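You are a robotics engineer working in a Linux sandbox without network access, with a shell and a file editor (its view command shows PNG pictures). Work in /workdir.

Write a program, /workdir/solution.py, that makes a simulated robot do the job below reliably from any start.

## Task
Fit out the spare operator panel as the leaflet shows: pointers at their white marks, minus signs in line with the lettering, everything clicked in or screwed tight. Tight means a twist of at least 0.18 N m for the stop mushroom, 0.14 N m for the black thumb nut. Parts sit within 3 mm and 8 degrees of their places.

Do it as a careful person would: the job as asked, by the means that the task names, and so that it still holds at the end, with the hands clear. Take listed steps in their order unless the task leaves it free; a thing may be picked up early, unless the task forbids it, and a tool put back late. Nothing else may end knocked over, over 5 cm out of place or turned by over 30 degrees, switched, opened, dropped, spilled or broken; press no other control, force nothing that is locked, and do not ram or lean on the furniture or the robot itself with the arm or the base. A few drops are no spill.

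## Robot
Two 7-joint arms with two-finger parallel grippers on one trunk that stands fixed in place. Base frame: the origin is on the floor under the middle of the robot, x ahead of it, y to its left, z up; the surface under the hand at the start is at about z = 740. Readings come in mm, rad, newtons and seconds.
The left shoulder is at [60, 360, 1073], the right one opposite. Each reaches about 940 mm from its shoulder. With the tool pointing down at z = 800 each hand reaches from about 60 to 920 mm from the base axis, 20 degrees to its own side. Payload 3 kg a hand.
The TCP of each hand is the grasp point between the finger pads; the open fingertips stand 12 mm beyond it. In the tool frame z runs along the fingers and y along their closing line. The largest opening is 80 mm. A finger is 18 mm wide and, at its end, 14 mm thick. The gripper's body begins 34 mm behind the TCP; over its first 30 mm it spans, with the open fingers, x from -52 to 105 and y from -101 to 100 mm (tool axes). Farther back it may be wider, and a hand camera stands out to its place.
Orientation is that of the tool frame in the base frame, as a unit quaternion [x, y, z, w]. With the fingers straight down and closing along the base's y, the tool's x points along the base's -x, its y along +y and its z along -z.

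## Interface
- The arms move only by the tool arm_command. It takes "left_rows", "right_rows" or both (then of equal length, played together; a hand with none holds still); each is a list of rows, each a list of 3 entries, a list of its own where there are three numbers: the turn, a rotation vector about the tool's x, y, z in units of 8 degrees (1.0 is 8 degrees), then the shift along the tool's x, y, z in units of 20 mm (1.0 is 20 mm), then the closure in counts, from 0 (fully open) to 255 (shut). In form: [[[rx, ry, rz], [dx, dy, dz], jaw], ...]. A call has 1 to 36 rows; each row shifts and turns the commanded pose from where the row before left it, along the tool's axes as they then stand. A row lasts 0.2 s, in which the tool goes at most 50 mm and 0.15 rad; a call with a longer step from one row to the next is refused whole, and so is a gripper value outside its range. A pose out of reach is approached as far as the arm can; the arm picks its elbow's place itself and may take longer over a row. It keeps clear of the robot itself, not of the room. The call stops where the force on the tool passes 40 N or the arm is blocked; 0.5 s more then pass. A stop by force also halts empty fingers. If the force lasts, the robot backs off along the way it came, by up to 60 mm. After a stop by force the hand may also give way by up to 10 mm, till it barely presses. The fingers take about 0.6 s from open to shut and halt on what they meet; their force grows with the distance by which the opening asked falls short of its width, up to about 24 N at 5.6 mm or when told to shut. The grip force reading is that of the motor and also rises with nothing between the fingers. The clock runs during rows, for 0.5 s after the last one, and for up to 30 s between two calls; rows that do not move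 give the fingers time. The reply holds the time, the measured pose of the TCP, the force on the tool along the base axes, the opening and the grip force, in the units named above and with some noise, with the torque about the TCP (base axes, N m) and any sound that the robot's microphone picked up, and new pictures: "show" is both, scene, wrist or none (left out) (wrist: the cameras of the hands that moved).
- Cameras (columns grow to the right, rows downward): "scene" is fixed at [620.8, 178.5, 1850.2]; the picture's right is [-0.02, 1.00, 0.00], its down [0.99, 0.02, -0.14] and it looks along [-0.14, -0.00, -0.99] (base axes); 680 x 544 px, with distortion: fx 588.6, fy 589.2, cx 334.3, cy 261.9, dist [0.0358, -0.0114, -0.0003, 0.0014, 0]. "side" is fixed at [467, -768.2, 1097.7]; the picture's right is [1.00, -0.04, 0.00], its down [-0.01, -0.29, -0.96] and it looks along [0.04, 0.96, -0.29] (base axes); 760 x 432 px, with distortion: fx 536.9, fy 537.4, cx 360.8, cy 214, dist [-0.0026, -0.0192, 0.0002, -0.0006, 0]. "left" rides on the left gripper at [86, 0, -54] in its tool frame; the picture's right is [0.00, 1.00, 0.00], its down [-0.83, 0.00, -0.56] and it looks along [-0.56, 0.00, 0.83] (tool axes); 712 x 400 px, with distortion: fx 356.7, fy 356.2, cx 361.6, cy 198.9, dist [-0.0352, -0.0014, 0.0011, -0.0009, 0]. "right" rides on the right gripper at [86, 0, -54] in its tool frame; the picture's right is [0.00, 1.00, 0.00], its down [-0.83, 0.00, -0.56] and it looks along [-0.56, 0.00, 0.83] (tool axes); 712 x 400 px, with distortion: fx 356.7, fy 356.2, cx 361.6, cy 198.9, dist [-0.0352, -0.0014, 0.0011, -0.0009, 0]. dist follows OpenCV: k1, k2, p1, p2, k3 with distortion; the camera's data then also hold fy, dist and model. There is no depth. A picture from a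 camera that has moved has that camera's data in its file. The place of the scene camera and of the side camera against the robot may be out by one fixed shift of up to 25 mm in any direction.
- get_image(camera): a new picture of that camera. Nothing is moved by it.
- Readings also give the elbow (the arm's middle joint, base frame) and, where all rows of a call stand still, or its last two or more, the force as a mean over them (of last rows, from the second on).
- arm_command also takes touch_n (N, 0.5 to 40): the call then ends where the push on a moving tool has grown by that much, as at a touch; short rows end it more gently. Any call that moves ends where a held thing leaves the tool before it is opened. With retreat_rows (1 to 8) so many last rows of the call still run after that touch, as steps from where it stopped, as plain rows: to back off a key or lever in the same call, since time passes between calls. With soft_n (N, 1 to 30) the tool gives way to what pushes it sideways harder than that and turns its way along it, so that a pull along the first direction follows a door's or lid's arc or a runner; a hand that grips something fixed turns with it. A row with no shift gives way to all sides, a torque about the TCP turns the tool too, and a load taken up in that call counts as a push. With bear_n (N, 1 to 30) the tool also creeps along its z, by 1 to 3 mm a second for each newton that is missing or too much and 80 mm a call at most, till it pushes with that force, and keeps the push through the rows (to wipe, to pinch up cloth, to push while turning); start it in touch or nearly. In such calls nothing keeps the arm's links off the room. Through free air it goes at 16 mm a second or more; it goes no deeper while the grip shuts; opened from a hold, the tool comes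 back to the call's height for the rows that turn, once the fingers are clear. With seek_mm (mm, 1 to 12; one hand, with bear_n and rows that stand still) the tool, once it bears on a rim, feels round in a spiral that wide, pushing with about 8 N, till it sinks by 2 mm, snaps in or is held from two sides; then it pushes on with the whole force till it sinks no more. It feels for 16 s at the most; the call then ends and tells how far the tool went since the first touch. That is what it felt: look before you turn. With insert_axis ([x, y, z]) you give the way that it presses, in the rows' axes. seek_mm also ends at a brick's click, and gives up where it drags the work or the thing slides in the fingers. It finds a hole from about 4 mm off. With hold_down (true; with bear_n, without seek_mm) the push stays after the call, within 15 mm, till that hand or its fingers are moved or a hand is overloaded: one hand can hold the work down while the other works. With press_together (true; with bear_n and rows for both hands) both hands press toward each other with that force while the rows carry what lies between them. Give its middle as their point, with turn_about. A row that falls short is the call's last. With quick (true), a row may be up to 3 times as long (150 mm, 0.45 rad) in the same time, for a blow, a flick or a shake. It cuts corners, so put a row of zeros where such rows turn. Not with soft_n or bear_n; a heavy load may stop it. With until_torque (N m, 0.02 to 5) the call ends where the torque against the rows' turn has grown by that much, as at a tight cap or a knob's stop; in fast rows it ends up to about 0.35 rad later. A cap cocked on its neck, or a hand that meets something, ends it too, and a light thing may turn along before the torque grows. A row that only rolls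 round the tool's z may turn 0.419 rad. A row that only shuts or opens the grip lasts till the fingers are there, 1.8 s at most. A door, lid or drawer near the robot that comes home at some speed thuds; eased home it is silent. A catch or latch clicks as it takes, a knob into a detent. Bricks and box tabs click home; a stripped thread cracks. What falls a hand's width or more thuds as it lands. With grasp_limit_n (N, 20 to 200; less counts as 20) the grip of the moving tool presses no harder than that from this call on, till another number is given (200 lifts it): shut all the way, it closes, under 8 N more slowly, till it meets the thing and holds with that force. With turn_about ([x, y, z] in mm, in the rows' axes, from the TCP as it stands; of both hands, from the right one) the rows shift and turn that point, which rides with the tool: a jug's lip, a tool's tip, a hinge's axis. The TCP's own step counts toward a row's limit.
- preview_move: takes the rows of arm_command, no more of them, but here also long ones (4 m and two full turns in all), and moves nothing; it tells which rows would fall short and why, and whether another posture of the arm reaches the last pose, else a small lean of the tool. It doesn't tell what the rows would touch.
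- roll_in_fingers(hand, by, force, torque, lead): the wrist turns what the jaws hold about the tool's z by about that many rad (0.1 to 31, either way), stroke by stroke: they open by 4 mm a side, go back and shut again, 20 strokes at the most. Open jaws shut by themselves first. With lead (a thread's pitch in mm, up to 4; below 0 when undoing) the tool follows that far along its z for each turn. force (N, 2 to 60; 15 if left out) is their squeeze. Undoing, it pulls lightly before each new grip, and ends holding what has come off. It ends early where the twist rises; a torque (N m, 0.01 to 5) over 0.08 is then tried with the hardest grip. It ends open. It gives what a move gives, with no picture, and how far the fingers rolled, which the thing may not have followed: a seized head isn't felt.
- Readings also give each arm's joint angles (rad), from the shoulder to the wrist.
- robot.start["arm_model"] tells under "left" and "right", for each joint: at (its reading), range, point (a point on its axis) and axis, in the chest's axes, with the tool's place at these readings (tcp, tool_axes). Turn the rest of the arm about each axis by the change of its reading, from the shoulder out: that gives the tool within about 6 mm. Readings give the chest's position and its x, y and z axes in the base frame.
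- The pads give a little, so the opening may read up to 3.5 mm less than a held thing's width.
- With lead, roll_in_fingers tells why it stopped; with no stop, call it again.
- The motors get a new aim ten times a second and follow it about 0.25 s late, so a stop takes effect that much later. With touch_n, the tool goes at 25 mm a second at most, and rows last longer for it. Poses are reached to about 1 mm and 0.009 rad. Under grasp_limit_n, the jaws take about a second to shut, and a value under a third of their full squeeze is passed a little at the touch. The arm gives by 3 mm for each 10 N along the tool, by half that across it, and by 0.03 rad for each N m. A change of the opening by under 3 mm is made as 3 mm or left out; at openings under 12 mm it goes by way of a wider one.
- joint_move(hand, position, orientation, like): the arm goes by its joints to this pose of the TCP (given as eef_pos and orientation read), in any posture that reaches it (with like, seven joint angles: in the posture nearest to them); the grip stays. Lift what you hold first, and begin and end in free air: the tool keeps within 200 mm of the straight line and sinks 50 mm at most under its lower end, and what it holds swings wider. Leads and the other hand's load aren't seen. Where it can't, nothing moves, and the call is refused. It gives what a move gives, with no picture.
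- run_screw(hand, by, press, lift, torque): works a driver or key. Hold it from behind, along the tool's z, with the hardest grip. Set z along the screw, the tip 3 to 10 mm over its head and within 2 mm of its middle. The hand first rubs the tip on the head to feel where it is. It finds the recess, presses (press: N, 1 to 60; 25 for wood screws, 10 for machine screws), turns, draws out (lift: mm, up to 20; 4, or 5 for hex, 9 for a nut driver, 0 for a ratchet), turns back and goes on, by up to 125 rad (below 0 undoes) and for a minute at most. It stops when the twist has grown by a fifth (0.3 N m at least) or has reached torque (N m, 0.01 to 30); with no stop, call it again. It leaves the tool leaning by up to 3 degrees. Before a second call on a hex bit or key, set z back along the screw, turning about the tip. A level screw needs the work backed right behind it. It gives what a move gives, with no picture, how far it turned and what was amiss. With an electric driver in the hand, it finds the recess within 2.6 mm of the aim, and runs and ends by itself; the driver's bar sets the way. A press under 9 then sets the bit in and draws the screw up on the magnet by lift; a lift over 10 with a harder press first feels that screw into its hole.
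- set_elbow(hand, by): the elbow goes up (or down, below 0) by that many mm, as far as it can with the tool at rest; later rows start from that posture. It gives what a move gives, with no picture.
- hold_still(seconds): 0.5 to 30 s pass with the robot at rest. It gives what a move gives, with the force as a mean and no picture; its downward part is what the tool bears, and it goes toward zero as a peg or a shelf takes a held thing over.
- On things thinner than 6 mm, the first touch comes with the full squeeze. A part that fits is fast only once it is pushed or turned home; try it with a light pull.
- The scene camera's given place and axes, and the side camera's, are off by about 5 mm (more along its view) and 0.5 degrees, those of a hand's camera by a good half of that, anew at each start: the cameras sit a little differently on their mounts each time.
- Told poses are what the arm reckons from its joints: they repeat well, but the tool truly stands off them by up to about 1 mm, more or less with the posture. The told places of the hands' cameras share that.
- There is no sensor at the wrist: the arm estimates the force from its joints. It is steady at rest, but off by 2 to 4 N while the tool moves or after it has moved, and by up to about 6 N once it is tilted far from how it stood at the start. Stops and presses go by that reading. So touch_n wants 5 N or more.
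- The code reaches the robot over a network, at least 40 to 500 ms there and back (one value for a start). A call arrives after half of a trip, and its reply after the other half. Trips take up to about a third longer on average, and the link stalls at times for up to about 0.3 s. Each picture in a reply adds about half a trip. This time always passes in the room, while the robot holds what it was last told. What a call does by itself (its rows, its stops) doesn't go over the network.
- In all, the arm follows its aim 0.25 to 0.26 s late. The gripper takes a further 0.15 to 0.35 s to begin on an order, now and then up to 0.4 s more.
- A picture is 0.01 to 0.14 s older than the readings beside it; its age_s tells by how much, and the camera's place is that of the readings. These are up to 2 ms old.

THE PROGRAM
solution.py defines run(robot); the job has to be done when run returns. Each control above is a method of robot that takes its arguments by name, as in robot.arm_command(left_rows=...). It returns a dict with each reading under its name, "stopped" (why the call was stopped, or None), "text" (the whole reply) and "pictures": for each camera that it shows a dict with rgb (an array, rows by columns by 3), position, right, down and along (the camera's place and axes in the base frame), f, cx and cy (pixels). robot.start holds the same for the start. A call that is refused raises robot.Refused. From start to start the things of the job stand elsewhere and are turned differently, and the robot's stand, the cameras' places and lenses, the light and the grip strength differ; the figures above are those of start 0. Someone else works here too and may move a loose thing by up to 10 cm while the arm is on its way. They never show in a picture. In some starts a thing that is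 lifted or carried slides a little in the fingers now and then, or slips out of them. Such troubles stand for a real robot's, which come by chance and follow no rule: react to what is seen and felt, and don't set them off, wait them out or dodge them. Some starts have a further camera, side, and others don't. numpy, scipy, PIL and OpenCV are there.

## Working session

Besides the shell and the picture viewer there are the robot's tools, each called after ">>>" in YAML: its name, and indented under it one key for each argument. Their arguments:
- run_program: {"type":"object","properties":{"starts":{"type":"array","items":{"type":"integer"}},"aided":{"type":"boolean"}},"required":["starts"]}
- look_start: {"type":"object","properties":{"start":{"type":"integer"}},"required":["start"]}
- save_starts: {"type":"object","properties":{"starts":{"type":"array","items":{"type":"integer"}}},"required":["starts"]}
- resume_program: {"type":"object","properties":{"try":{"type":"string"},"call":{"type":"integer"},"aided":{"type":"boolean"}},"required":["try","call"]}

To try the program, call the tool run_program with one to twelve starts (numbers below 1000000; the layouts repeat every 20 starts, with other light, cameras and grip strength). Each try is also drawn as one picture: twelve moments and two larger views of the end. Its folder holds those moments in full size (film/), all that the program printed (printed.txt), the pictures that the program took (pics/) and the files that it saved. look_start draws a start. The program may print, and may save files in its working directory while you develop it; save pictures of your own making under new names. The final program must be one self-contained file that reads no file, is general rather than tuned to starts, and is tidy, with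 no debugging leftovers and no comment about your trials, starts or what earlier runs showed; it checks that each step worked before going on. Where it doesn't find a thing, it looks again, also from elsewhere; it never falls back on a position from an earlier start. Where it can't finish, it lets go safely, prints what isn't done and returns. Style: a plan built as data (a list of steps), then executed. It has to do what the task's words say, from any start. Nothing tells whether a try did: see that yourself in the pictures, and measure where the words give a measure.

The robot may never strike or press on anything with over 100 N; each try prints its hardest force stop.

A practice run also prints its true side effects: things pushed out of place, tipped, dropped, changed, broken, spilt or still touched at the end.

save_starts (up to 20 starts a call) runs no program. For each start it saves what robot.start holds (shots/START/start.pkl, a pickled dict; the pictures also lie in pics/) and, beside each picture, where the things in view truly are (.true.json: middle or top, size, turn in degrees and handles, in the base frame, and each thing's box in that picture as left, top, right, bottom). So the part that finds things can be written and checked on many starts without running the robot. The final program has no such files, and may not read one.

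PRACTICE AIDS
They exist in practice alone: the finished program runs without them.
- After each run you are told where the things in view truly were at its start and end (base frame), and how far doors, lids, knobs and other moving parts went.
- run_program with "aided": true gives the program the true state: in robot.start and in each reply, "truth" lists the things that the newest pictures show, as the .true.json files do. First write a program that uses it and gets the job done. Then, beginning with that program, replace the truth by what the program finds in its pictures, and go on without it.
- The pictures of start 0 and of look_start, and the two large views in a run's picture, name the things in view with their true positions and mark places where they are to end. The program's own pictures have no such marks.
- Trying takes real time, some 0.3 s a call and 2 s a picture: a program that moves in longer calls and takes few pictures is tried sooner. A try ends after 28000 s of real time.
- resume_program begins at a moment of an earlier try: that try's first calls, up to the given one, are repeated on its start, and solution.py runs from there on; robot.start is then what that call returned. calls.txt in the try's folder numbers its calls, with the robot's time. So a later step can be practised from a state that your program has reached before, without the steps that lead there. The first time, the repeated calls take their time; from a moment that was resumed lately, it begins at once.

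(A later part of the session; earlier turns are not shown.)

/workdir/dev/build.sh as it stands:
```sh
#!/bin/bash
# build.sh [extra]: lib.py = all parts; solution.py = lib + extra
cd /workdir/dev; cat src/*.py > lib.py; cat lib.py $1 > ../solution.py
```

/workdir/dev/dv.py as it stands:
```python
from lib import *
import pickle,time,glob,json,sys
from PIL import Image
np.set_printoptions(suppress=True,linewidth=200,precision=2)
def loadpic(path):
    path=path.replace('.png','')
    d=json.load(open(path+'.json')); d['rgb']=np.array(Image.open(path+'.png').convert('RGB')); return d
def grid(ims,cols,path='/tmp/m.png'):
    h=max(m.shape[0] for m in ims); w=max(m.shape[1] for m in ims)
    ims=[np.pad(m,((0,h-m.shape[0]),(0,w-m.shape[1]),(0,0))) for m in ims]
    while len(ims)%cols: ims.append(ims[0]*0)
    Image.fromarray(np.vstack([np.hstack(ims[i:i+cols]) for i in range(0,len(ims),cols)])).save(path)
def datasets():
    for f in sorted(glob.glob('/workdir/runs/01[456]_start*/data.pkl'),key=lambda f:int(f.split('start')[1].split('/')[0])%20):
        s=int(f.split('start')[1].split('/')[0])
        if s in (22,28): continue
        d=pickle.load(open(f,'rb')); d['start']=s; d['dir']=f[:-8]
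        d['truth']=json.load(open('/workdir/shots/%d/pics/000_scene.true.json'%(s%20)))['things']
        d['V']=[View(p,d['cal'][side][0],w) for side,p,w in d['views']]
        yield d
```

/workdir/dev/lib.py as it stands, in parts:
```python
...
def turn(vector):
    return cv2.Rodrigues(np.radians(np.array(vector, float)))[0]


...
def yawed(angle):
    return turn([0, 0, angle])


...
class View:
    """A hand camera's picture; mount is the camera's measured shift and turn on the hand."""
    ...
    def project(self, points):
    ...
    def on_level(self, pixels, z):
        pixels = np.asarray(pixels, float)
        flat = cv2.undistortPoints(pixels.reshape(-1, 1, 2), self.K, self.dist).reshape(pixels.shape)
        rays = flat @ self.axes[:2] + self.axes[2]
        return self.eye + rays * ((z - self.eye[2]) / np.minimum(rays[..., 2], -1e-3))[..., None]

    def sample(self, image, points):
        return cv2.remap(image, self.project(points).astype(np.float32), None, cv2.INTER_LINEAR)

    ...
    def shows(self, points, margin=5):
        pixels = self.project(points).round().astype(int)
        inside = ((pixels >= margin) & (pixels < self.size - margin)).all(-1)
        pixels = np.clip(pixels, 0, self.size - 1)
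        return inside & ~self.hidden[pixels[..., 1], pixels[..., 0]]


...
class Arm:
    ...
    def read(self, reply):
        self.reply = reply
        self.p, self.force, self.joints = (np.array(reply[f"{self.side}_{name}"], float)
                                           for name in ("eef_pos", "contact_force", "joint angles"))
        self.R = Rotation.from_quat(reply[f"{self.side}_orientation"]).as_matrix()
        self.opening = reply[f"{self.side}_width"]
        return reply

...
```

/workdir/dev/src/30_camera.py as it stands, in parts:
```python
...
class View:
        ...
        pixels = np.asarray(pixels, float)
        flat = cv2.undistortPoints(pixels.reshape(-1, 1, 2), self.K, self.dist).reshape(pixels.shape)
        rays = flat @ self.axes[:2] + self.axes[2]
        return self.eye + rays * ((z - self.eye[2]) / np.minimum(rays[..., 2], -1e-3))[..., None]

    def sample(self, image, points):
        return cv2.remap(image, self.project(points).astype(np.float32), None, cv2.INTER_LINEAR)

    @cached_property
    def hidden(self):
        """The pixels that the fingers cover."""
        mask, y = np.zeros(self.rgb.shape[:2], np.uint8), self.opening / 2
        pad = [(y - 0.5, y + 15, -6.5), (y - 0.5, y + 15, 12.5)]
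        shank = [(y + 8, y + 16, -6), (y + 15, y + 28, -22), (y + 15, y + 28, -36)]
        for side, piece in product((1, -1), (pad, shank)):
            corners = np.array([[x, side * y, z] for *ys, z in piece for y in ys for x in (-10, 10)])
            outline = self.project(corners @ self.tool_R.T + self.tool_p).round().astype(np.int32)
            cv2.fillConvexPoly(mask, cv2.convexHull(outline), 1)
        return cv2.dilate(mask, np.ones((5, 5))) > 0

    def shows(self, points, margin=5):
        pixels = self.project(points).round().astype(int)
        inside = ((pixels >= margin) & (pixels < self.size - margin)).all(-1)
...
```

View /tmp/m.png

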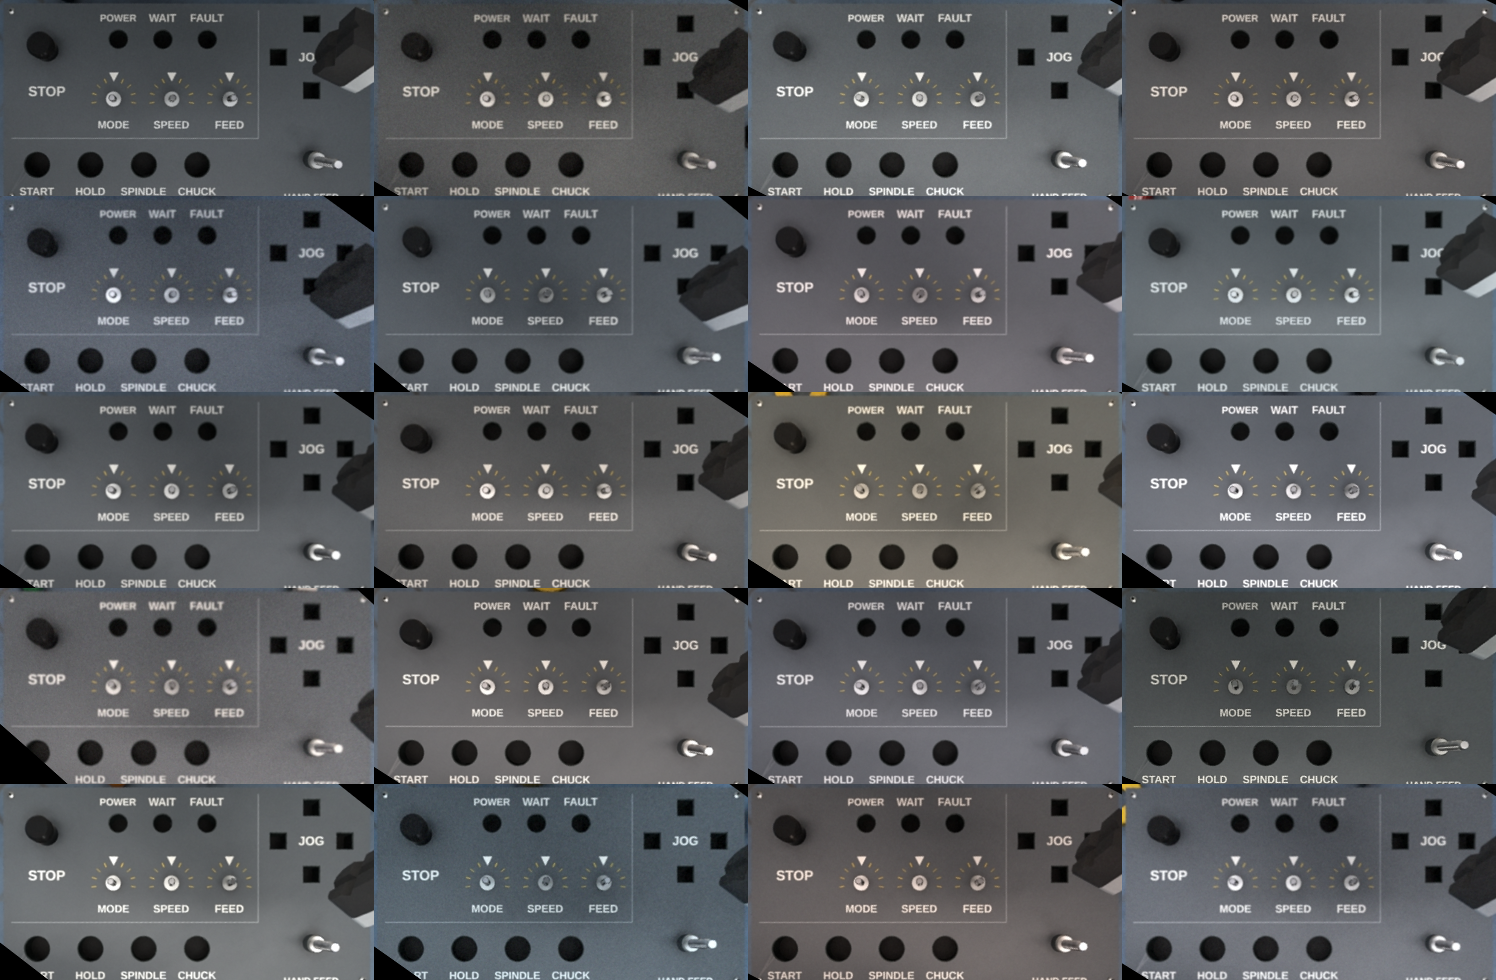

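View /tmp/m2.png

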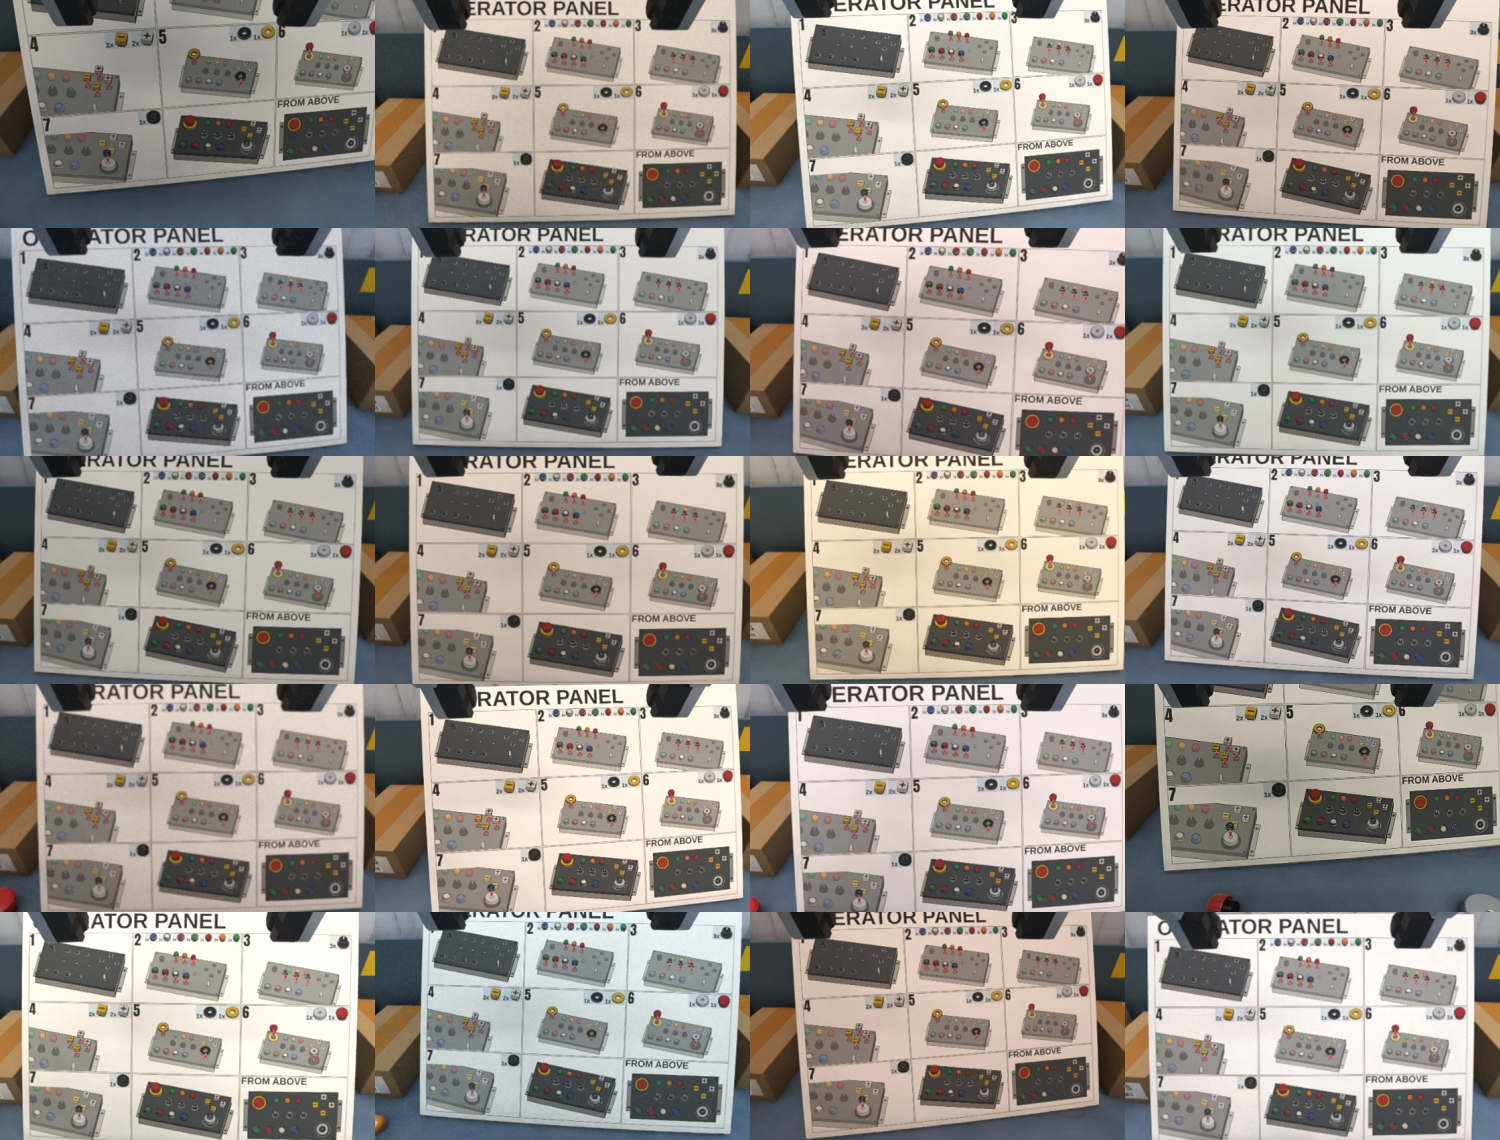

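```bash
cd /workdir/dev; cat > src/15_data.py <<'EOF'
# ---------------------------------------------------------------- the panel and its parts

TABLE_LEVEL = 740.0  # roughly; each arm measures it from the panel
PANEL_HALF, PANEL_HEIGHT = np.array([85.0, 165.0]), 46.0
# Holes in the panel's top: u (away from the robot), v (to its left), radius or half side, square.
HOLES = ([(-60, v, 11.75, False) for v in (135, 87, 39, -9)] + [(53, v, 8.7, False) for v in (62, 22, -18)]
         + [(u, v, 7.8, True) for u, v in ((67, -112), (37, -142), (37, -82), (7, -112))])
COLOURS = ["ground", "black", "white", "steel", "red", "orange", "yellow", "green", "blue", "hole"]


def ring(r, z, corner=None, n=32):
    a = (np.arange(n) + 0.5) * 2 * np.pi / n
    c = np.c_[np.cos(a), np.sin(a)]
    xy = c * r if corner is None else np.sign(c) * (r - corner) + c * corner
    return np.c_[xy, np.full(n, z)]


def layer(colour, *profile, corner=None):
    """A convex slice of a part from (radius, height) pairs; with a corner radius it is square."""
    return colour, np.vstack([ring(r, z, corner) for r, z in profile])


def bar(colour, x0, x1, half_width, z):
    return colour, np.array([[x0, -half_width, z], [x1, -half_width, z], [x1, half_width, z], [x0, half_width, z]])


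def button(colour):
    return [layer("black", (9.3, 0), (10.5, 1.2), (10.5, 12)), layer("steel", (15, 12), (15, 13.5)),
            layer(colour, (15, 13.5), (15, 21)), layer("steel", (15, 21), (15, 24)), layer(colour, (11.4, 24), (11.4, 27))]


def lens(colour):
    return [layer("black", (6.4, 0), (7.4, 1), (7.4, 11)), layer(colour, (11, 11), (10.6, 23), (7.5, 26.3), (3, 28))]


def keycap(colour, plus):
    name, dash = bar("black", -6.7, 6.7, 1.55, 20.1)
    return [layer("black", (6.8, 0), (6.8, 8.5), corner=0.8), layer(colour, (10, 8.5), (10, 20), corner=1.2),
            (name, dash), *[(name, dash[:, [1, 0, 2]])] * plus]


def washer(colour, radius, height, bore):
    return [layer("hole", (bore, -0.1)), layer(colour, (radius, 0), (radius, height)), layer("hole", (bore, height + 0.1))]


SHAPES = {
    **{f"{colour} button": button(colour) for colour in ("green", "red", "white", "blue")},
    **{f"{colour} lens": lens(colour) for colour in ("green", "orange", "red")},
    "knob": [layer("black", (14, 0), (14, 2.5)), layer("black", (10, 2.5), (10, 19)), bar("white", 0, 9.6, 1, 19.1)],
    "plus keycap": keycap("white", True), "minus keycap": keycap("yellow", False),
    "collar": washer("yellow", 27, 10, 12.4), "ring": washer("black", 29, 9, 8.3), "wheel": washer("steel", 23, 16, 4.7),
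    "mushroom": [layer("red", (15.4, 0), (15.4, 15.5)), layer("red", (19.8, 15.5), (19.8, 23.6), (16, 27.2), (6.8, 29))],
    "nut": [layer("black", (8.5, 0), (8.5, 3)), *washer("black", 13, 15, 4.2)[1:]],
}
SHAPES["nut"][1] = layer("black", (13, 3), (13, 15))
EOF
cat > src/40_shapes.py <<'EOF'

# ---------------------------------------------------------------- parts in pictures

def faces(view, shape, p, R):
    """A shape's convex pieces from far to near: colour, outline in space, outline in the picture."""
    level = (view.eye - p) @ R[:, 2]
    pieces = []
    for colour, points in sorted(shape, key=lambda piece: -max(piece[1][0, 2] - level, level - piece[1][-1, 2], 0)):
        points = points @ R.T + p
        pixels = view.project(points)
        hull = cv2.convexHull(pixels.astype(np.float32), returnPoints=False)[:, 0]
        pieces.append((colour, points[hull], pixels[hull]))
    return pieces


def paint(pieces, values, margin, zoom=1):
    """Draw the pieces, each with its value: the drawing and the pixel of its top left corner."""
    pixels = np.vstack([piece[2] for piece in pieces])
    corner = np.floor(pixels.min(0)).astype(int) - margin
    size = np.minimum(np.ceil(pixels.max(0)).astype(int) - corner + margin + 1, 500)
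    drawing = np.zeros(size[::-1] * zoom, np.uint8)
    for (_, _, outline), value in zip(pieces, values):
        fixed_point = np.round(((outline - corner + 0.5) * zoom - 0.5) * 16).astype(np.int32)
        cv2.fillConvexPoly(drawing, fixed_point, value, cv2.LINE_8, 4)
    return drawing, corner

EOF
./build.sh; cat >> dv.py <<'EOF'
NAME={'stop collar':'collar','scale ring':'ring','hand feed wheel':'wheel','pointer knob':'knob','white plus keycap':'plus keycap','yellow minus keycap':'minus keycap'}
def true_pose(t):
    n=NAME.get(t['name'],t['name'].replace('lamp ','').replace('push ',''))
    R=yawed(t['yaw']+(90 if n=='knob' else 0))
    if 'lens' in n: R=yawed(t['yaw'])@turn([0,94,0])
    return n,np.array(t['centre'])-R[:,2]*t['size'][2]/2,R
def panel_colour(d,side):
    m,p,y=d['cal'][side]; o=[]
    for f in sorted(glob.glob(d['dir']+'pics/*%s.png'%side))[2:6]:
        v=View(loadpic(f),m,80); U,V=np.meshgrid(np.arange(80,-80,-4.),np.arange(160,-160,-4.),indexing='ij'); P=np.stack([U,V,0*U],-1)@yawed(y).T+p
        o.append(np.median(v.sample(v.rgb,P)[v.shows(P)],0))
    return np.array(o)
EOF
python - <<'EOF'
from dv import *
ims=[]
for d in datasets():
    s=''
    for k,side in enumerate(('left','right')):
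        pc=panel_colour(d,side); w=pc.mean(0)
        tb=np.array([np.median(v.rgb[100:300].reshape(-1,3),0) for v in d['V'][4*k:4*k+4]])
        s+=' | %s %.0f %s tbl %s %s'%(w,pc.mean(1).std(),(pc/pc[:,1:2]).std(0)[[0,2]],(tb/w)[1],(tb/w)[2])
    print(d['start'],s)
    if len(ims)<24:
      v=d['V'][0]
      for t in d['truth'][3:6]:
        n,p,R=true_pose(t)
        if v.shows(p,30):
            m=v.rgb.copy(); F=faces(v,SHAPES[n],p,R); c=v.project(p).astype(int)
            m=cv2.resize(m[c[1]-25:c[1]+25,c[0]-25:c[0]+25],None,fx=3,fy=3)
            for _,_,uv in F: cv2.polylines(m,[((uv-c+25.5)*3).astype(np.int32)],True,(255,255,0))
            ims.append(m)
grid(ims,9)
EOF
```

```text
20  | [68.5  72.5  75.75] 4 [0.01 0.01] tbl [1.2  1.35 1.5 ] [1.11 1.27 1.43] | [78.5  81.25 82.75] 3 [0.01 0.01] tbl [1.1  1.24 1.37] [1.15 1.3  1.46]
21  | [79.5 80.5 80.5] 3 [0.01 0.  ] tbl [1.16 1.28 1.43] [1.09 1.23 1.39] | [71.   72.75 73.  ] 3 [0.01 0.01] tbl [1.28 1.43 1.56] [1.21 1.36 1.53]
42  | [90.   93.75 96.88] 6 [0.01 0.01] tbl [1.26 1.4  1.54] [1.12 1.26 1.4 ] | [80.75 81.5  81.  ] 3 [0.01 0.01] tbl [1.13 1.25 1.4 ] [1.16 1.33 1.48]
23  | [84.75 84.25 85.5 ] 3 [0.01 0.01] tbl [1.07 1.2  1.33] [1.1  1.23 1.37] | [74.5  71.5  71.38] 4 [0.01 0.  ] tbl [1.32 1.47 1.61] [1.3  1.48 1.65]
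24  | [74.   80.75 90.25] 5 [0.01 0.01] tbl [1.18 1.31 1.45] [1.11 1.25 1.4 ] | [69.   73.25 78.25] 3 [0.01 0.  ] tbl [1.29 1.45 1.58] [1.19 1.35 1.51]
25  | [73.25 78.25 83.25] 5 [0.01 0.  ] tbl [1.09 1.23 1.37] [1.09 1.24 1.39] | [74.25 73.   74.  ] 5 [0.01 0.  ] tbl [1.31 1.47 1.64] [1.17 1.33 1.47]
26  | [89.25 88.25 93.25] 5 [0.01 0.  ] tbl [1.12 1.26 1.4 ] [1.14 1.29 1.45] | [80.75 81.25 84.25] 3 [0.01 0.  ] tbl [1.2  1.34 1.48] [1.24 1.39 1.55]
27  | [ 91.75  99.25 103.5 ] 5 [0.01 0.01] tbl [1.14 1.27 1.4 ] [1.08 1.22 1.36] | [101.   103.   106.25] 7 [0.   0.01] tbl [1.3  1.44 1.56] [1.15 1.3  1.43]
48  | [74.5  78.25 81.25] 5 [0.01 0.  ] tbl [1.18 1.32 1.46] [1.05 1.19 1.33] | [71.5 74.5 77.5] 3 [0. 0.] tbl [1.33 1.49 1.65] [1.3  1.46 1.64]
29  | [78.75 78.75 78.75] 7 [0.01 0.01] tbl [1.21 1.35 1.51] [1.12 1.27 1.43] | [83.5 91.5 96.5] 5 [0. 0.] tbl [1.37 1.51 1.65] [1.15 1.29 1.42]
30  | [100.75  98.25  92.25] 8 [0. 0.] tbl [1.12 1.25 1.38] [1.08 1.22 1.37] | [84.75 85.75 85.5 ] 5 [0.01 0.  ] tbl [1.32 1.48 1.63] [1.3  1.47 1.63]
31  | [ 90.75  94.   100.75] 10 [0.01 0.  ] tbl [1.07 1.19 1.32] [1.16 1.3  1.45] | [89.5 86.  86.5] 8 [0.   0.01] tbl [1.25 1.4  1.53] [1.24 1.41 1.57]
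32  | [92.5  92.75 95.  ] 8 [0.   0.01] tbl [1.28 1.42 1.58] [1.14 1.28 1.41] | [ 91.75  98.5  104.75] 6 [0.   0.01] tbl [1.23 1.38 1.51] [1.18 1.32 1.45]
33  | [88.25 87.75 88.75] 4 [0.01 0.  ] tbl [1.22 1.37 1.52] [1.24 1.4  1.58] | [63.25 67.   70.  ] 2 [0.01 0.  ] tbl [1.38 1.55 1.7 ] [1.45 1.66 1.84]
34  | [89.75 91.5  97.5 ] 2 [0.   0.01] tbl [1.19 1.33 1.48] [1.16 1.3  1.46] | [82.25 83.75 86.25] 5 [0.01 0.01] tbl [1.25 1.4  1.54] [1.24 1.4  1.57]
35  | [73.5  77.25 77.75] 3 [0.01 0.01] tbl [1.13 1.27 1.43] [1.24 1.4  1.57] | [75.75 80.75 85.75] 5 [0. 0.] tbl [1.29 1.45 1.6 ] [1.29 1.47 1.66]
36  | [ 94.75  98.75 101.  ] 7 [0.01 0.01] tbl [1.06 1.17 1.31] [1.19 1.34 1.5 ] | [80.75 83.25 83.5 ] 6 [0.01 0.  ] tbl [1.24 1.38 1.53] [1.26 1.42 1.58]
37  | [73.5 84.5 92.5] 6 [0.   0.01] tbl [1.28 1.42 1.58] [1.21 1.36 1.52] | [70.75 73.   75.75] 3 [0.01 0.01] tbl [1.13 1.27 1.43] [1.19 1.36 1.52]
38  | [82.25 78.75 78.75] 5 [0.01 0.01] tbl [1.12 1.24 1.38] [1.12 1.26 1.4 ] | [71.75 69.25 69.25] 3 [0.01 0.  ] tbl [1.45 1.62 1.78] [1.3  1.46 1.63]
39  | [ 92.   95.5 102. ] 4 [0.01 0.  ] tbl [1.22 1.35 1.5 ] [1.24 1.4  1.58] | [76.5 78.5 83. ] 3 [0. 0.] tbl [1.46 1.63 1.77] [1.45 1.64 1.82]
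```

View /tmp/m.png

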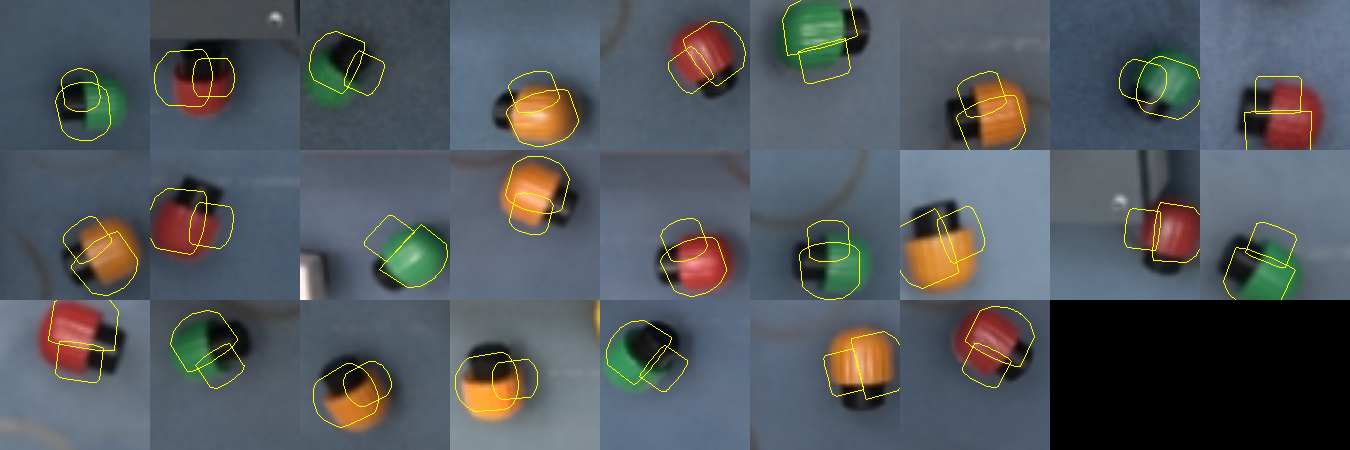

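```bash
cd /workdir/dev; python - <<'EOF'
s=open('src/30_camera.py').read()
s=s.replace('''    @cached_property
    def hidden(self):''','''    @cached_property
    def tones(self):
        """The picture with its dark tones spread out, for finding edges."""
        return cv2.GaussianBlur(np.sqrt(self.rgb.astype(np.float32) + 4), (0, 0), 0.7)

    @cached_property
    def hidden(self):''')
open('src/30_camera.py','w').write(s)
EOF
cat >> src/40_shapes.py <<'EOF'

def model_edges(view, shape, p, R):
    """Points on the edges that a part at this pose would show: places, normals in the picture, weights."""
    pieces, zoom = faces(view, shape, p, R), 3
    drawing, corner = paint(pieces, range(1, len(pieces) + 1), 4, zoom)
    colours = np.array(["ground"] + [piece[0] for piece in pieces])

    def piece_at(pixels):
        k = np.clip(np.round((pixels - corner + 0.5) * zoom - 0.5).astype(int), 0, np.array(drawing.shape[::-1]) - 1)
        return drawing[k[:, 1], k[:, 0]]

    edges = []
    for number, (colour, points, pixels) in enumerate(pieces, 1):
        loop = np.c_[points, pixels][np.r_[:len(points), 0]]
        way = np.r_[0, np.cumsum(np.linalg.norm(np.diff(loop[:, 3:], axis=0), axis=1))] + 1e-9
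        before, at, after = (np.stack([np.interp((np.arange(1, way[-1], 2.5) + d) % way[-1], way, a) for a in loop.T], -1)
                             for d in (-1, 0, 1))
        normals = (after - before)[:, [4, 3]] * [1, -1]
        normals /= np.linalg.norm(normals, axis=1, keepdims=True) + 1e-9
        inner, outer = piece_at(at[:, 3:] - 0.8 * normals), piece_at(at[:, 3:] + 0.8 * normals)
        shown = (inner == number) & (outer < number) & (colours[outer] != colour) & view.shows(at[:, :3])
        edges.append(np.c_[at[:, :3], normals, np.where(outer == 0, 1.0, 0.6)][shown])
    edges = np.vstack(edges)
    return edges[:, :3], edges[:, 3:5], edges[:, 5]


def nearest_edges(view, pixels, normals, reach):
    """How far along each normal the picture's likeliest edge lies, and how strong it is."""
    t = np.arange(-reach - 1, reach + 1.01, 0.5)
    lines = (pixels[:, None] + normals[:, None] * t[:, None]).astype(np.float32)
    aside = (normals[:, None, ::-1] * [1, -1]).astype(np.float32)
    tones = sum(cv2.remap(view.tones, lines + k * aside, None, cv2.INTER_LINEAR, borderMode=cv2.BORDER_REPLICATE)
                for k in (-1, 0, 1)) / 3
    slope = np.linalg.norm(tones[:, 2:] - tones[:, :-2], axis=2)
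    left, here, right, t = slope[:, :-2], slope[:, 1:-1], slope[:, 2:], t[2:-2]
    merit = (here >= np.maximum(left, right)) * np.minimum(here, 1 + 0.3 * here) * np.exp(-(t / reach) ** 2)
    best = np.arange(len(merit)), merit.argmax(1)
    fine = 0.25 * (left - right)[best] / np.minimum((left - 2 * here + right)[best], -1e-6)
    return np.clip(t[best[1]] + fine, -reach, reach), np.where(merit[best] > 0, here[best], 0)


def fit_edges(views, shape, p, R, leeway, reaches=(6, 4, 3, 2, 2, 1.5, 1.5)):
    """Move a part's pose onto the edges in the views: the pose and the share of its edges found.

    Each row of leeway is a shift and a turn about the part's middle by which the pose may well be off.
    """
    middle, leeway = np.array([0, 0, height_of(shape) / 2]), np.array(leeway, float)
    centre, x, found = p + R @ middle, np.zeros(len(leeway)), 0.0
    for reach in reaches:
        rows, targets, hits = [np.eye(len(x))], [-x], []
        for view in views:
            points, normals, weights = model_edges(view, shape, p, R)
            if len(points) < 10:
                continue
            pixels = view.project(points)
            offsets, strengths = nearest_edges(view, pixels, normals, reach)
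            moved = points + 0.01 * (leeway[:, None, :3] + np.cross(np.radians(leeway[:, None, 3:]), points - p - R @ middle))
            weights = weights * np.clip(strengths / 0.6, 0, 1) / (1 + (offsets / (0.35 * reach)) ** 2)
            rows.append(((view.project(moved) - pixels) * normals).sum(2).T / 0.01 * weights[:, None])
            targets.append(offsets * weights)
            hits.append((abs(offsets) < 1) & (strengths > 0.25))
        if not hits:
            return p, R, 0.0
        step = np.linalg.lstsq(np.vstack(rows), np.concatenate(targets), rcond=None)[0]
        x, R, found = x + step, turn(step @ leeway[:, 3:]) @ R, np.concatenate(hits).mean()
        p = centre + x @ leeway[:, :3] - R @ middle
    return p, R, found


def height_of(shape):
    return max(points[-1, 2] for _, points in shape)


ON_LEVEL = [[8, 0, 0, 0, 0, 0], [0, 8, 0, 0, 0, 0], [0, 0, 0, 0, 0, 20]]

EOF
./build.sh; sed -i "s/if 'lens' in n: R=yawed(t\['yaw'\])@/if 'lens' in n: R=yawed(t['yaw']-90)@/" dv.py
cat > t_col.py <<'EOF'
from dv import *
import collections
S=collections.defaultdict(list); ims=[]; E=collections.defaultdict(list)
for d in datasets():
    W=[panel_colour(d,s).mean(0) for s in ('left','right')]
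    for k,v in enumerate(d['V']):
        B=cv2.GaussianBlur(v.rgb.astype(np.float32),(0,0),0.6)/W[k//4]; G=cv2.medianBlur(v.rgb,81)/W[k//4]
        tz=d['cal']['left' if k<4 else 'right'][1][2]-46
        for t in d['truth']:
            n,p,R=true_pose(t); p[2]+=tz-740
            if not v.shows(p+ring(32,10)).all(): continue
            p2,R2,f=fit_edges([v],SHAPES[n],p,R,ON_LEVEL,(3,2,2,1.5))
            E[n].append([np.linalg.norm(p2-p),f])
            F=faces(v,SHAPES[n],p2,R2); lab,c=paint(F,[COLOURS.index(f[0]) for f in F],10)
            if c.min()<0 or (c+lab.shape[::-1]>v.size).any(): continue
            sl=np.s_[c[1]:c[1]+lab.shape[0],c[0]:c[0]+lab.shape[1]]
            b=B[sl]; g=G[sl]
            if not 1.15<np.median(g[...,2]/g[...,0])<1.4: continue
            for i,cn in enumerate(COLOURS):
                m=cv2.erode((lab==i).astype(np.uint8),np.ones((3,3)))>0
                if m.any(): S[cn if cn not in('steel','black','white') else cn+' '+n.split()[-1]].append(np.c_[b[m],g[m]][::3 if i else 20])
            if n in('wheel','knob','ring','white button') and len(ims)<200 and np.random.rand()<0.3:
                q=v.project(p2+[0,0,8]).astype(int); ims.append((n,cv2.resize(cv2.getRectSubPix(v.rgb,(64,64),tuple(map(float,q))),None,fx=1.25,fy=1.25)))
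S={k:np.vstack(v) for k,v in S.items()}; pickle.dump(S,open('/tmp/S.pkl','wb'))
for k,a in sorted(S.items()):
    b,g=a[:,:3],a[:,3:]; val=np.log(b.mean(1)+.1)-np.log(g.mean(1)+.1); m=b.max(1)+0.25
    print('%-14s'%k,len(a),'val',np.percentile(val,[2,16,50,84,98]),'r-g',np.percentile((b[:,0]-b[:,1])/m,[2,16,50,84,98]),'b-g',np.percentile((b[:,2]-b[:,1])/m,[2,16,50,84,98]))
for k,a in E.items(): print(k,len(a),np.percentile(a,[5,50,95],axis=0).T.ravel())
grid([m for n,m in sorted(ims,key=lambda a:a[0])],18)
EOF
time python t_col.py
```

```text
black button   205 val [-2.24 -2.05 -1.64 -1.08 -0.63] r-g [-0.15 -0.11 -0.09 -0.07 -0.04] b-g [0.04 0.08 0.1  0.13 0.17]
black keycap   910 val [-1.55 -0.96 -0.5  -0.06  0.57] r-g [-0.08  0.04  0.08  0.24  0.3 ] b-g [-0.56 -0.49 -0.07 -0.04  0.07]
black knob     24256 val [-2.03 -1.63 -1.06 -0.48  0.01] r-g [-0.1  -0.05  0.01  0.05  0.07] b-g [-0.04 -0.02  0.01  0.06  0.1 ]
black lens     5197 val [-0.69 -0.34 -0.08  0.19  0.43] r-g [-0.51 -0.45  0.37  0.56  0.62] b-g [-0.36 -0.34 -0.27 -0.02  0.03]
black ring     26207 val [-1.34 -1.07 -0.76 -0.1   0.22] r-g [-0.07  0.01  0.03  0.05  0.07] b-g [-0.04 -0.03 -0.02  0.01  0.08]
blue           6266 val [-0.66 -0.02  0.07  0.17  0.28] r-g [-0.22 -0.2  -0.15 -0.08 -0.04] b-g [0.14 0.24 0.32 0.36 0.38]
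green          10899 val [-1.58 -0.88 -0.06  0.12  0.24] r-g [-0.54 -0.48 -0.34 -0.09  0.03] b-g [-0.38 -0.35 -0.26 -0.03  0.08]
ground         77206 val [-0.32 -0.1  -0.02  0.02  0.07] r-g [-0.11 -0.1  -0.08 -0.06 -0.01] b-g [0.02 0.07 0.08 0.1  0.11]
hole           5173 val [-1.72 -0.78 -0.4  -0.23  0.16] r-g [-0.09 -0.06 -0.02  0.16  0.22] b-g [-0.53 -0.35  0.04  0.07  0.11]
orange         4191 val [-1.71 -1.32 -0.53  0.13  0.42] r-g [-0.1  -0.03  0.19  0.36  0.39] b-g [-0.34 -0.29 -0.11  0.05  0.1 ]
red            7686 val [-1.62 -0.88 -0.1   0.05  0.21] r-g [-0.08  0.05  0.49  0.61  0.65] b-g [-0.04 -0.03 -0.03  0.03  0.09]
steel button   4649 val [-0.36 -0.01  0.23  0.49  0.66] r-g [-0.14 -0.03  0.01  0.05  0.14] b-g [-0.06 -0.02  0.01  0.05  0.13]
steel wheel    22738 val [-0.52 -0.19  0.48  0.68  0.82] r-g [-0.11 -0.04  0.03  0.04  0.05] b-g [-0.03 -0.01  0.01  0.07  0.13]
white button   4929 val [-0.01  0.56  0.68  0.75  0.8 ] r-g [-0.02  0.04  0.05  0.06  0.07] b-g [-0.06 -0.06 -0.05 -0.04 -0.  ]
white keycap   4125 val [-0.37 -0.02  0.56  0.71  0.79] r-g [-0.02  0.02  0.04  0.05  0.07] b-g [-0.06 -0.05 -0.04 -0.02  0.03]
white knob     147 val [0.03 0.44 0.6  0.68 0.73] r-g [-0.    0.03  0.04  0.06  0.08] b-g [-0.05 -0.04 -0.03 -0.02  0.  ]
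yellow         19475 val [-0.55 -0.1   0.34  0.4   0.44] r-g [0.09 0.16 0.19 0.2  0.21] b-g [-0.57 -0.53 -0.49 -0.42 -0.26]
collar 51 [0.32 0.99 1.83 0.41 0.65 0.85]
green lens 52 [0.37 1.26 2.31 0.34 0.54 0.65]
red lens 57 [0.28 1.06 2.41 0.39 0.51 0.65]
green button 68 [0.23 0.84 1.41 0.52 0.72 0.86]
white button 51 [0.22 0.67 1.66 0.46 0.56 0.73]
knob 180 [0.25 1.06 1.98 0.49 0.8  1.  ]
minus keycap 113 [0.36 1.08 1.89 0.59 0.83 0.96]
orange lens 58 [0.36 1.19 2.66 0.37 0.5  0.63]
red button 57 [0.36 0.86 1.31 0.57 0.79 0.94]
blue button 61 [0.36 0.85 1.48 0.55 0.79 0.95]
ring 51 [0.18 0.78 1.55 0.55 0.8  0.92]
wheel 58 [0.21 1.11 1.88 0.52 0.75 0.87]
plus keycap 61 [0.32 1.13 2.16 0.56 0.86 0.98]
real	0m12.567s
user	0m12.468s
sys	0m0.224s
```

View /tmp/m.png

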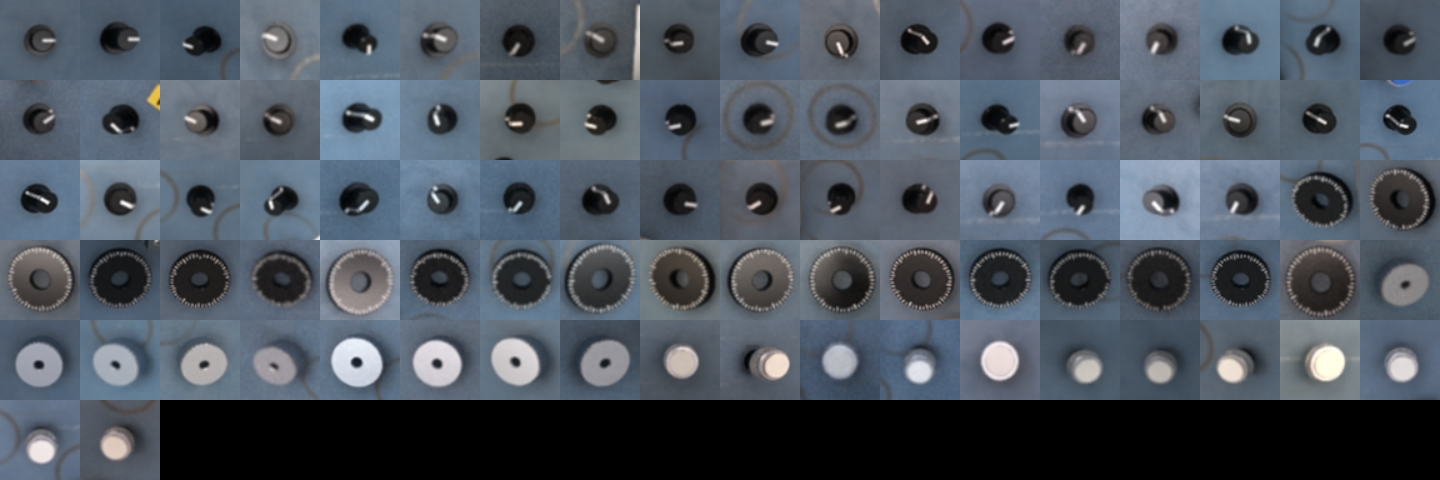

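```bash
cd /workdir/dev; sed -i "s/if 'lens' in n: R=yawed(t\['yaw'\]-90)@/if 'lens' in n: R=yawed(t['yaw']+90)@/" dv.py; python t_col.py | egrep "^(black lens|green|orange|red|blue) "; python - <<'EOF'
from dv import *
ims=[]
for d in datasets():
    p=d['cal']['left'][1]-[0,0,46]
    U,V=np.meshgrid(np.arange(400,-380,-4.),np.arange(720,-720,-4.),indexing='ij'); P=np.stack([U,V,0*U],-1)+p
    acc=np.zeros(U.shape+(3,),np.uint8)
    for k in (2,6,1,5,3,7,0,4):
        v=d['V'][k]; m=v.shows(P)&((V>0) if k<4 else (V<=0)); acc[m]=v.sample(v.rgb,P)[m]
    ims.append(acc)
grid(ims,4)
# leaflet slope from homography of the printed sheet in two views
for d in list(datasets())[1:6]:
    m,p,_=d['cal']['left']; a=View(d['leaflet'],m,80); b=d['V'][0]; c=d['V'][4]
    S=cv2.SIFT_create(); out=[]
    g=lambda v:cv2.resize(cv2.cvtColor(v.rgb,cv2.COLOR_RGB2GRAY),None,fx=2,fy=2,interpolation=cv2.INTER_CUBIC)
    ka,da=S.detectAndCompute(g(a),None)
    for o in (b,c):
        kb,db=S.detectAndCompute(g(o),None)
        for m1,m2 in cv2.BFMatcher().knnMatch(da,db,k=2):
            if m1.distance<0.8*m2.distance:
                ra=a.on_level(np.array(ka[m1.queryIdx].pt)/2-.25,0)-a.eye; rb=o.on_level(np.array(kb[m1.trainIdx].pt)/2-.25,0)-o.eye
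                t=np.linalg.lstsq(np.c_[ra,-rb],o.eye-a.eye,rcond=None)[0]; X=a.eye+ra*t[0]
                if np.linalg.norm(X-o.eye-rb*t[1])<3 and X[0]>p[0]+200 and abs(X[1]-p[1])<150: out.append(X-p+[0,0,46])
    out=np.array(out)
    if len(out)>5:
        r=least_squares(lambda x:out[:,0]-x[0]-x[1]*out[:,1]-x[2]*out[:,2],[250,0,.5],loss='cauchy',f_scale=2); print(len(out),r.x,out[:,2].max())
EOF
```

```text
black lens     5227 val [-1.8  -1.52 -1.16 -0.62 -0.15] r-g [-0.27 -0.08 -0.    0.1   0.37] b-g [-0.25 -0.05  0.    0.07  0.11]
blue           6266 val [-0.66 -0.02  0.07  0.17  0.28] r-g [-0.22 -0.2  -0.15 -0.08 -0.04] b-g [0.14 0.24 0.32 0.36 0.38]
green          10233 val [-0.71 -0.24 -0.03  0.13  0.28] r-g [-0.54 -0.5  -0.4  -0.28 -0.15] b-g [-0.38 -0.35 -0.3  -0.23 -0.1 ]
orange         3925 val [-0.58 -0.11  0.13  0.3   0.51] r-g [0.23 0.32 0.37 0.39 0.4 ] b-g [-0.37 -0.34 -0.3  -0.24 -0.14]
red            7628 val [-0.77 -0.32 -0.07  0.09  0.27] r-g [0.29 0.44 0.56 0.61 0.65] b-g [-0.04 -0.03 -0.03 -0.01  0.05]
green lens 49 [0.73 1.91 3.67 0.58 0.86 0.99]
red lens 52 [0.54 1.7  3.07 0.45 0.76 0.97]
green button 68 [0.23 0.84 1.41 0.52 0.72 0.86]
orange lens 57 [0.47 1.57 3.05 0.53 0.76 0.97]
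red button 57 [0.36 0.86 1.31 0.57 0.79 0.94]
blue button 61 [0.36 0.85 1.48 0.55 0.79 0.95]
78 [222.31  -0.02   0.57] 139.76772129513824
109 [216.42  -0.12   0.55] 130.06032719701227
131 [213.8    0.08   0.57] 112.441526990115
84 [205.3   -0.08   0.56] 150.60252660037975
109 [223.14  -0.01   0.57] 110.75718511298373
```

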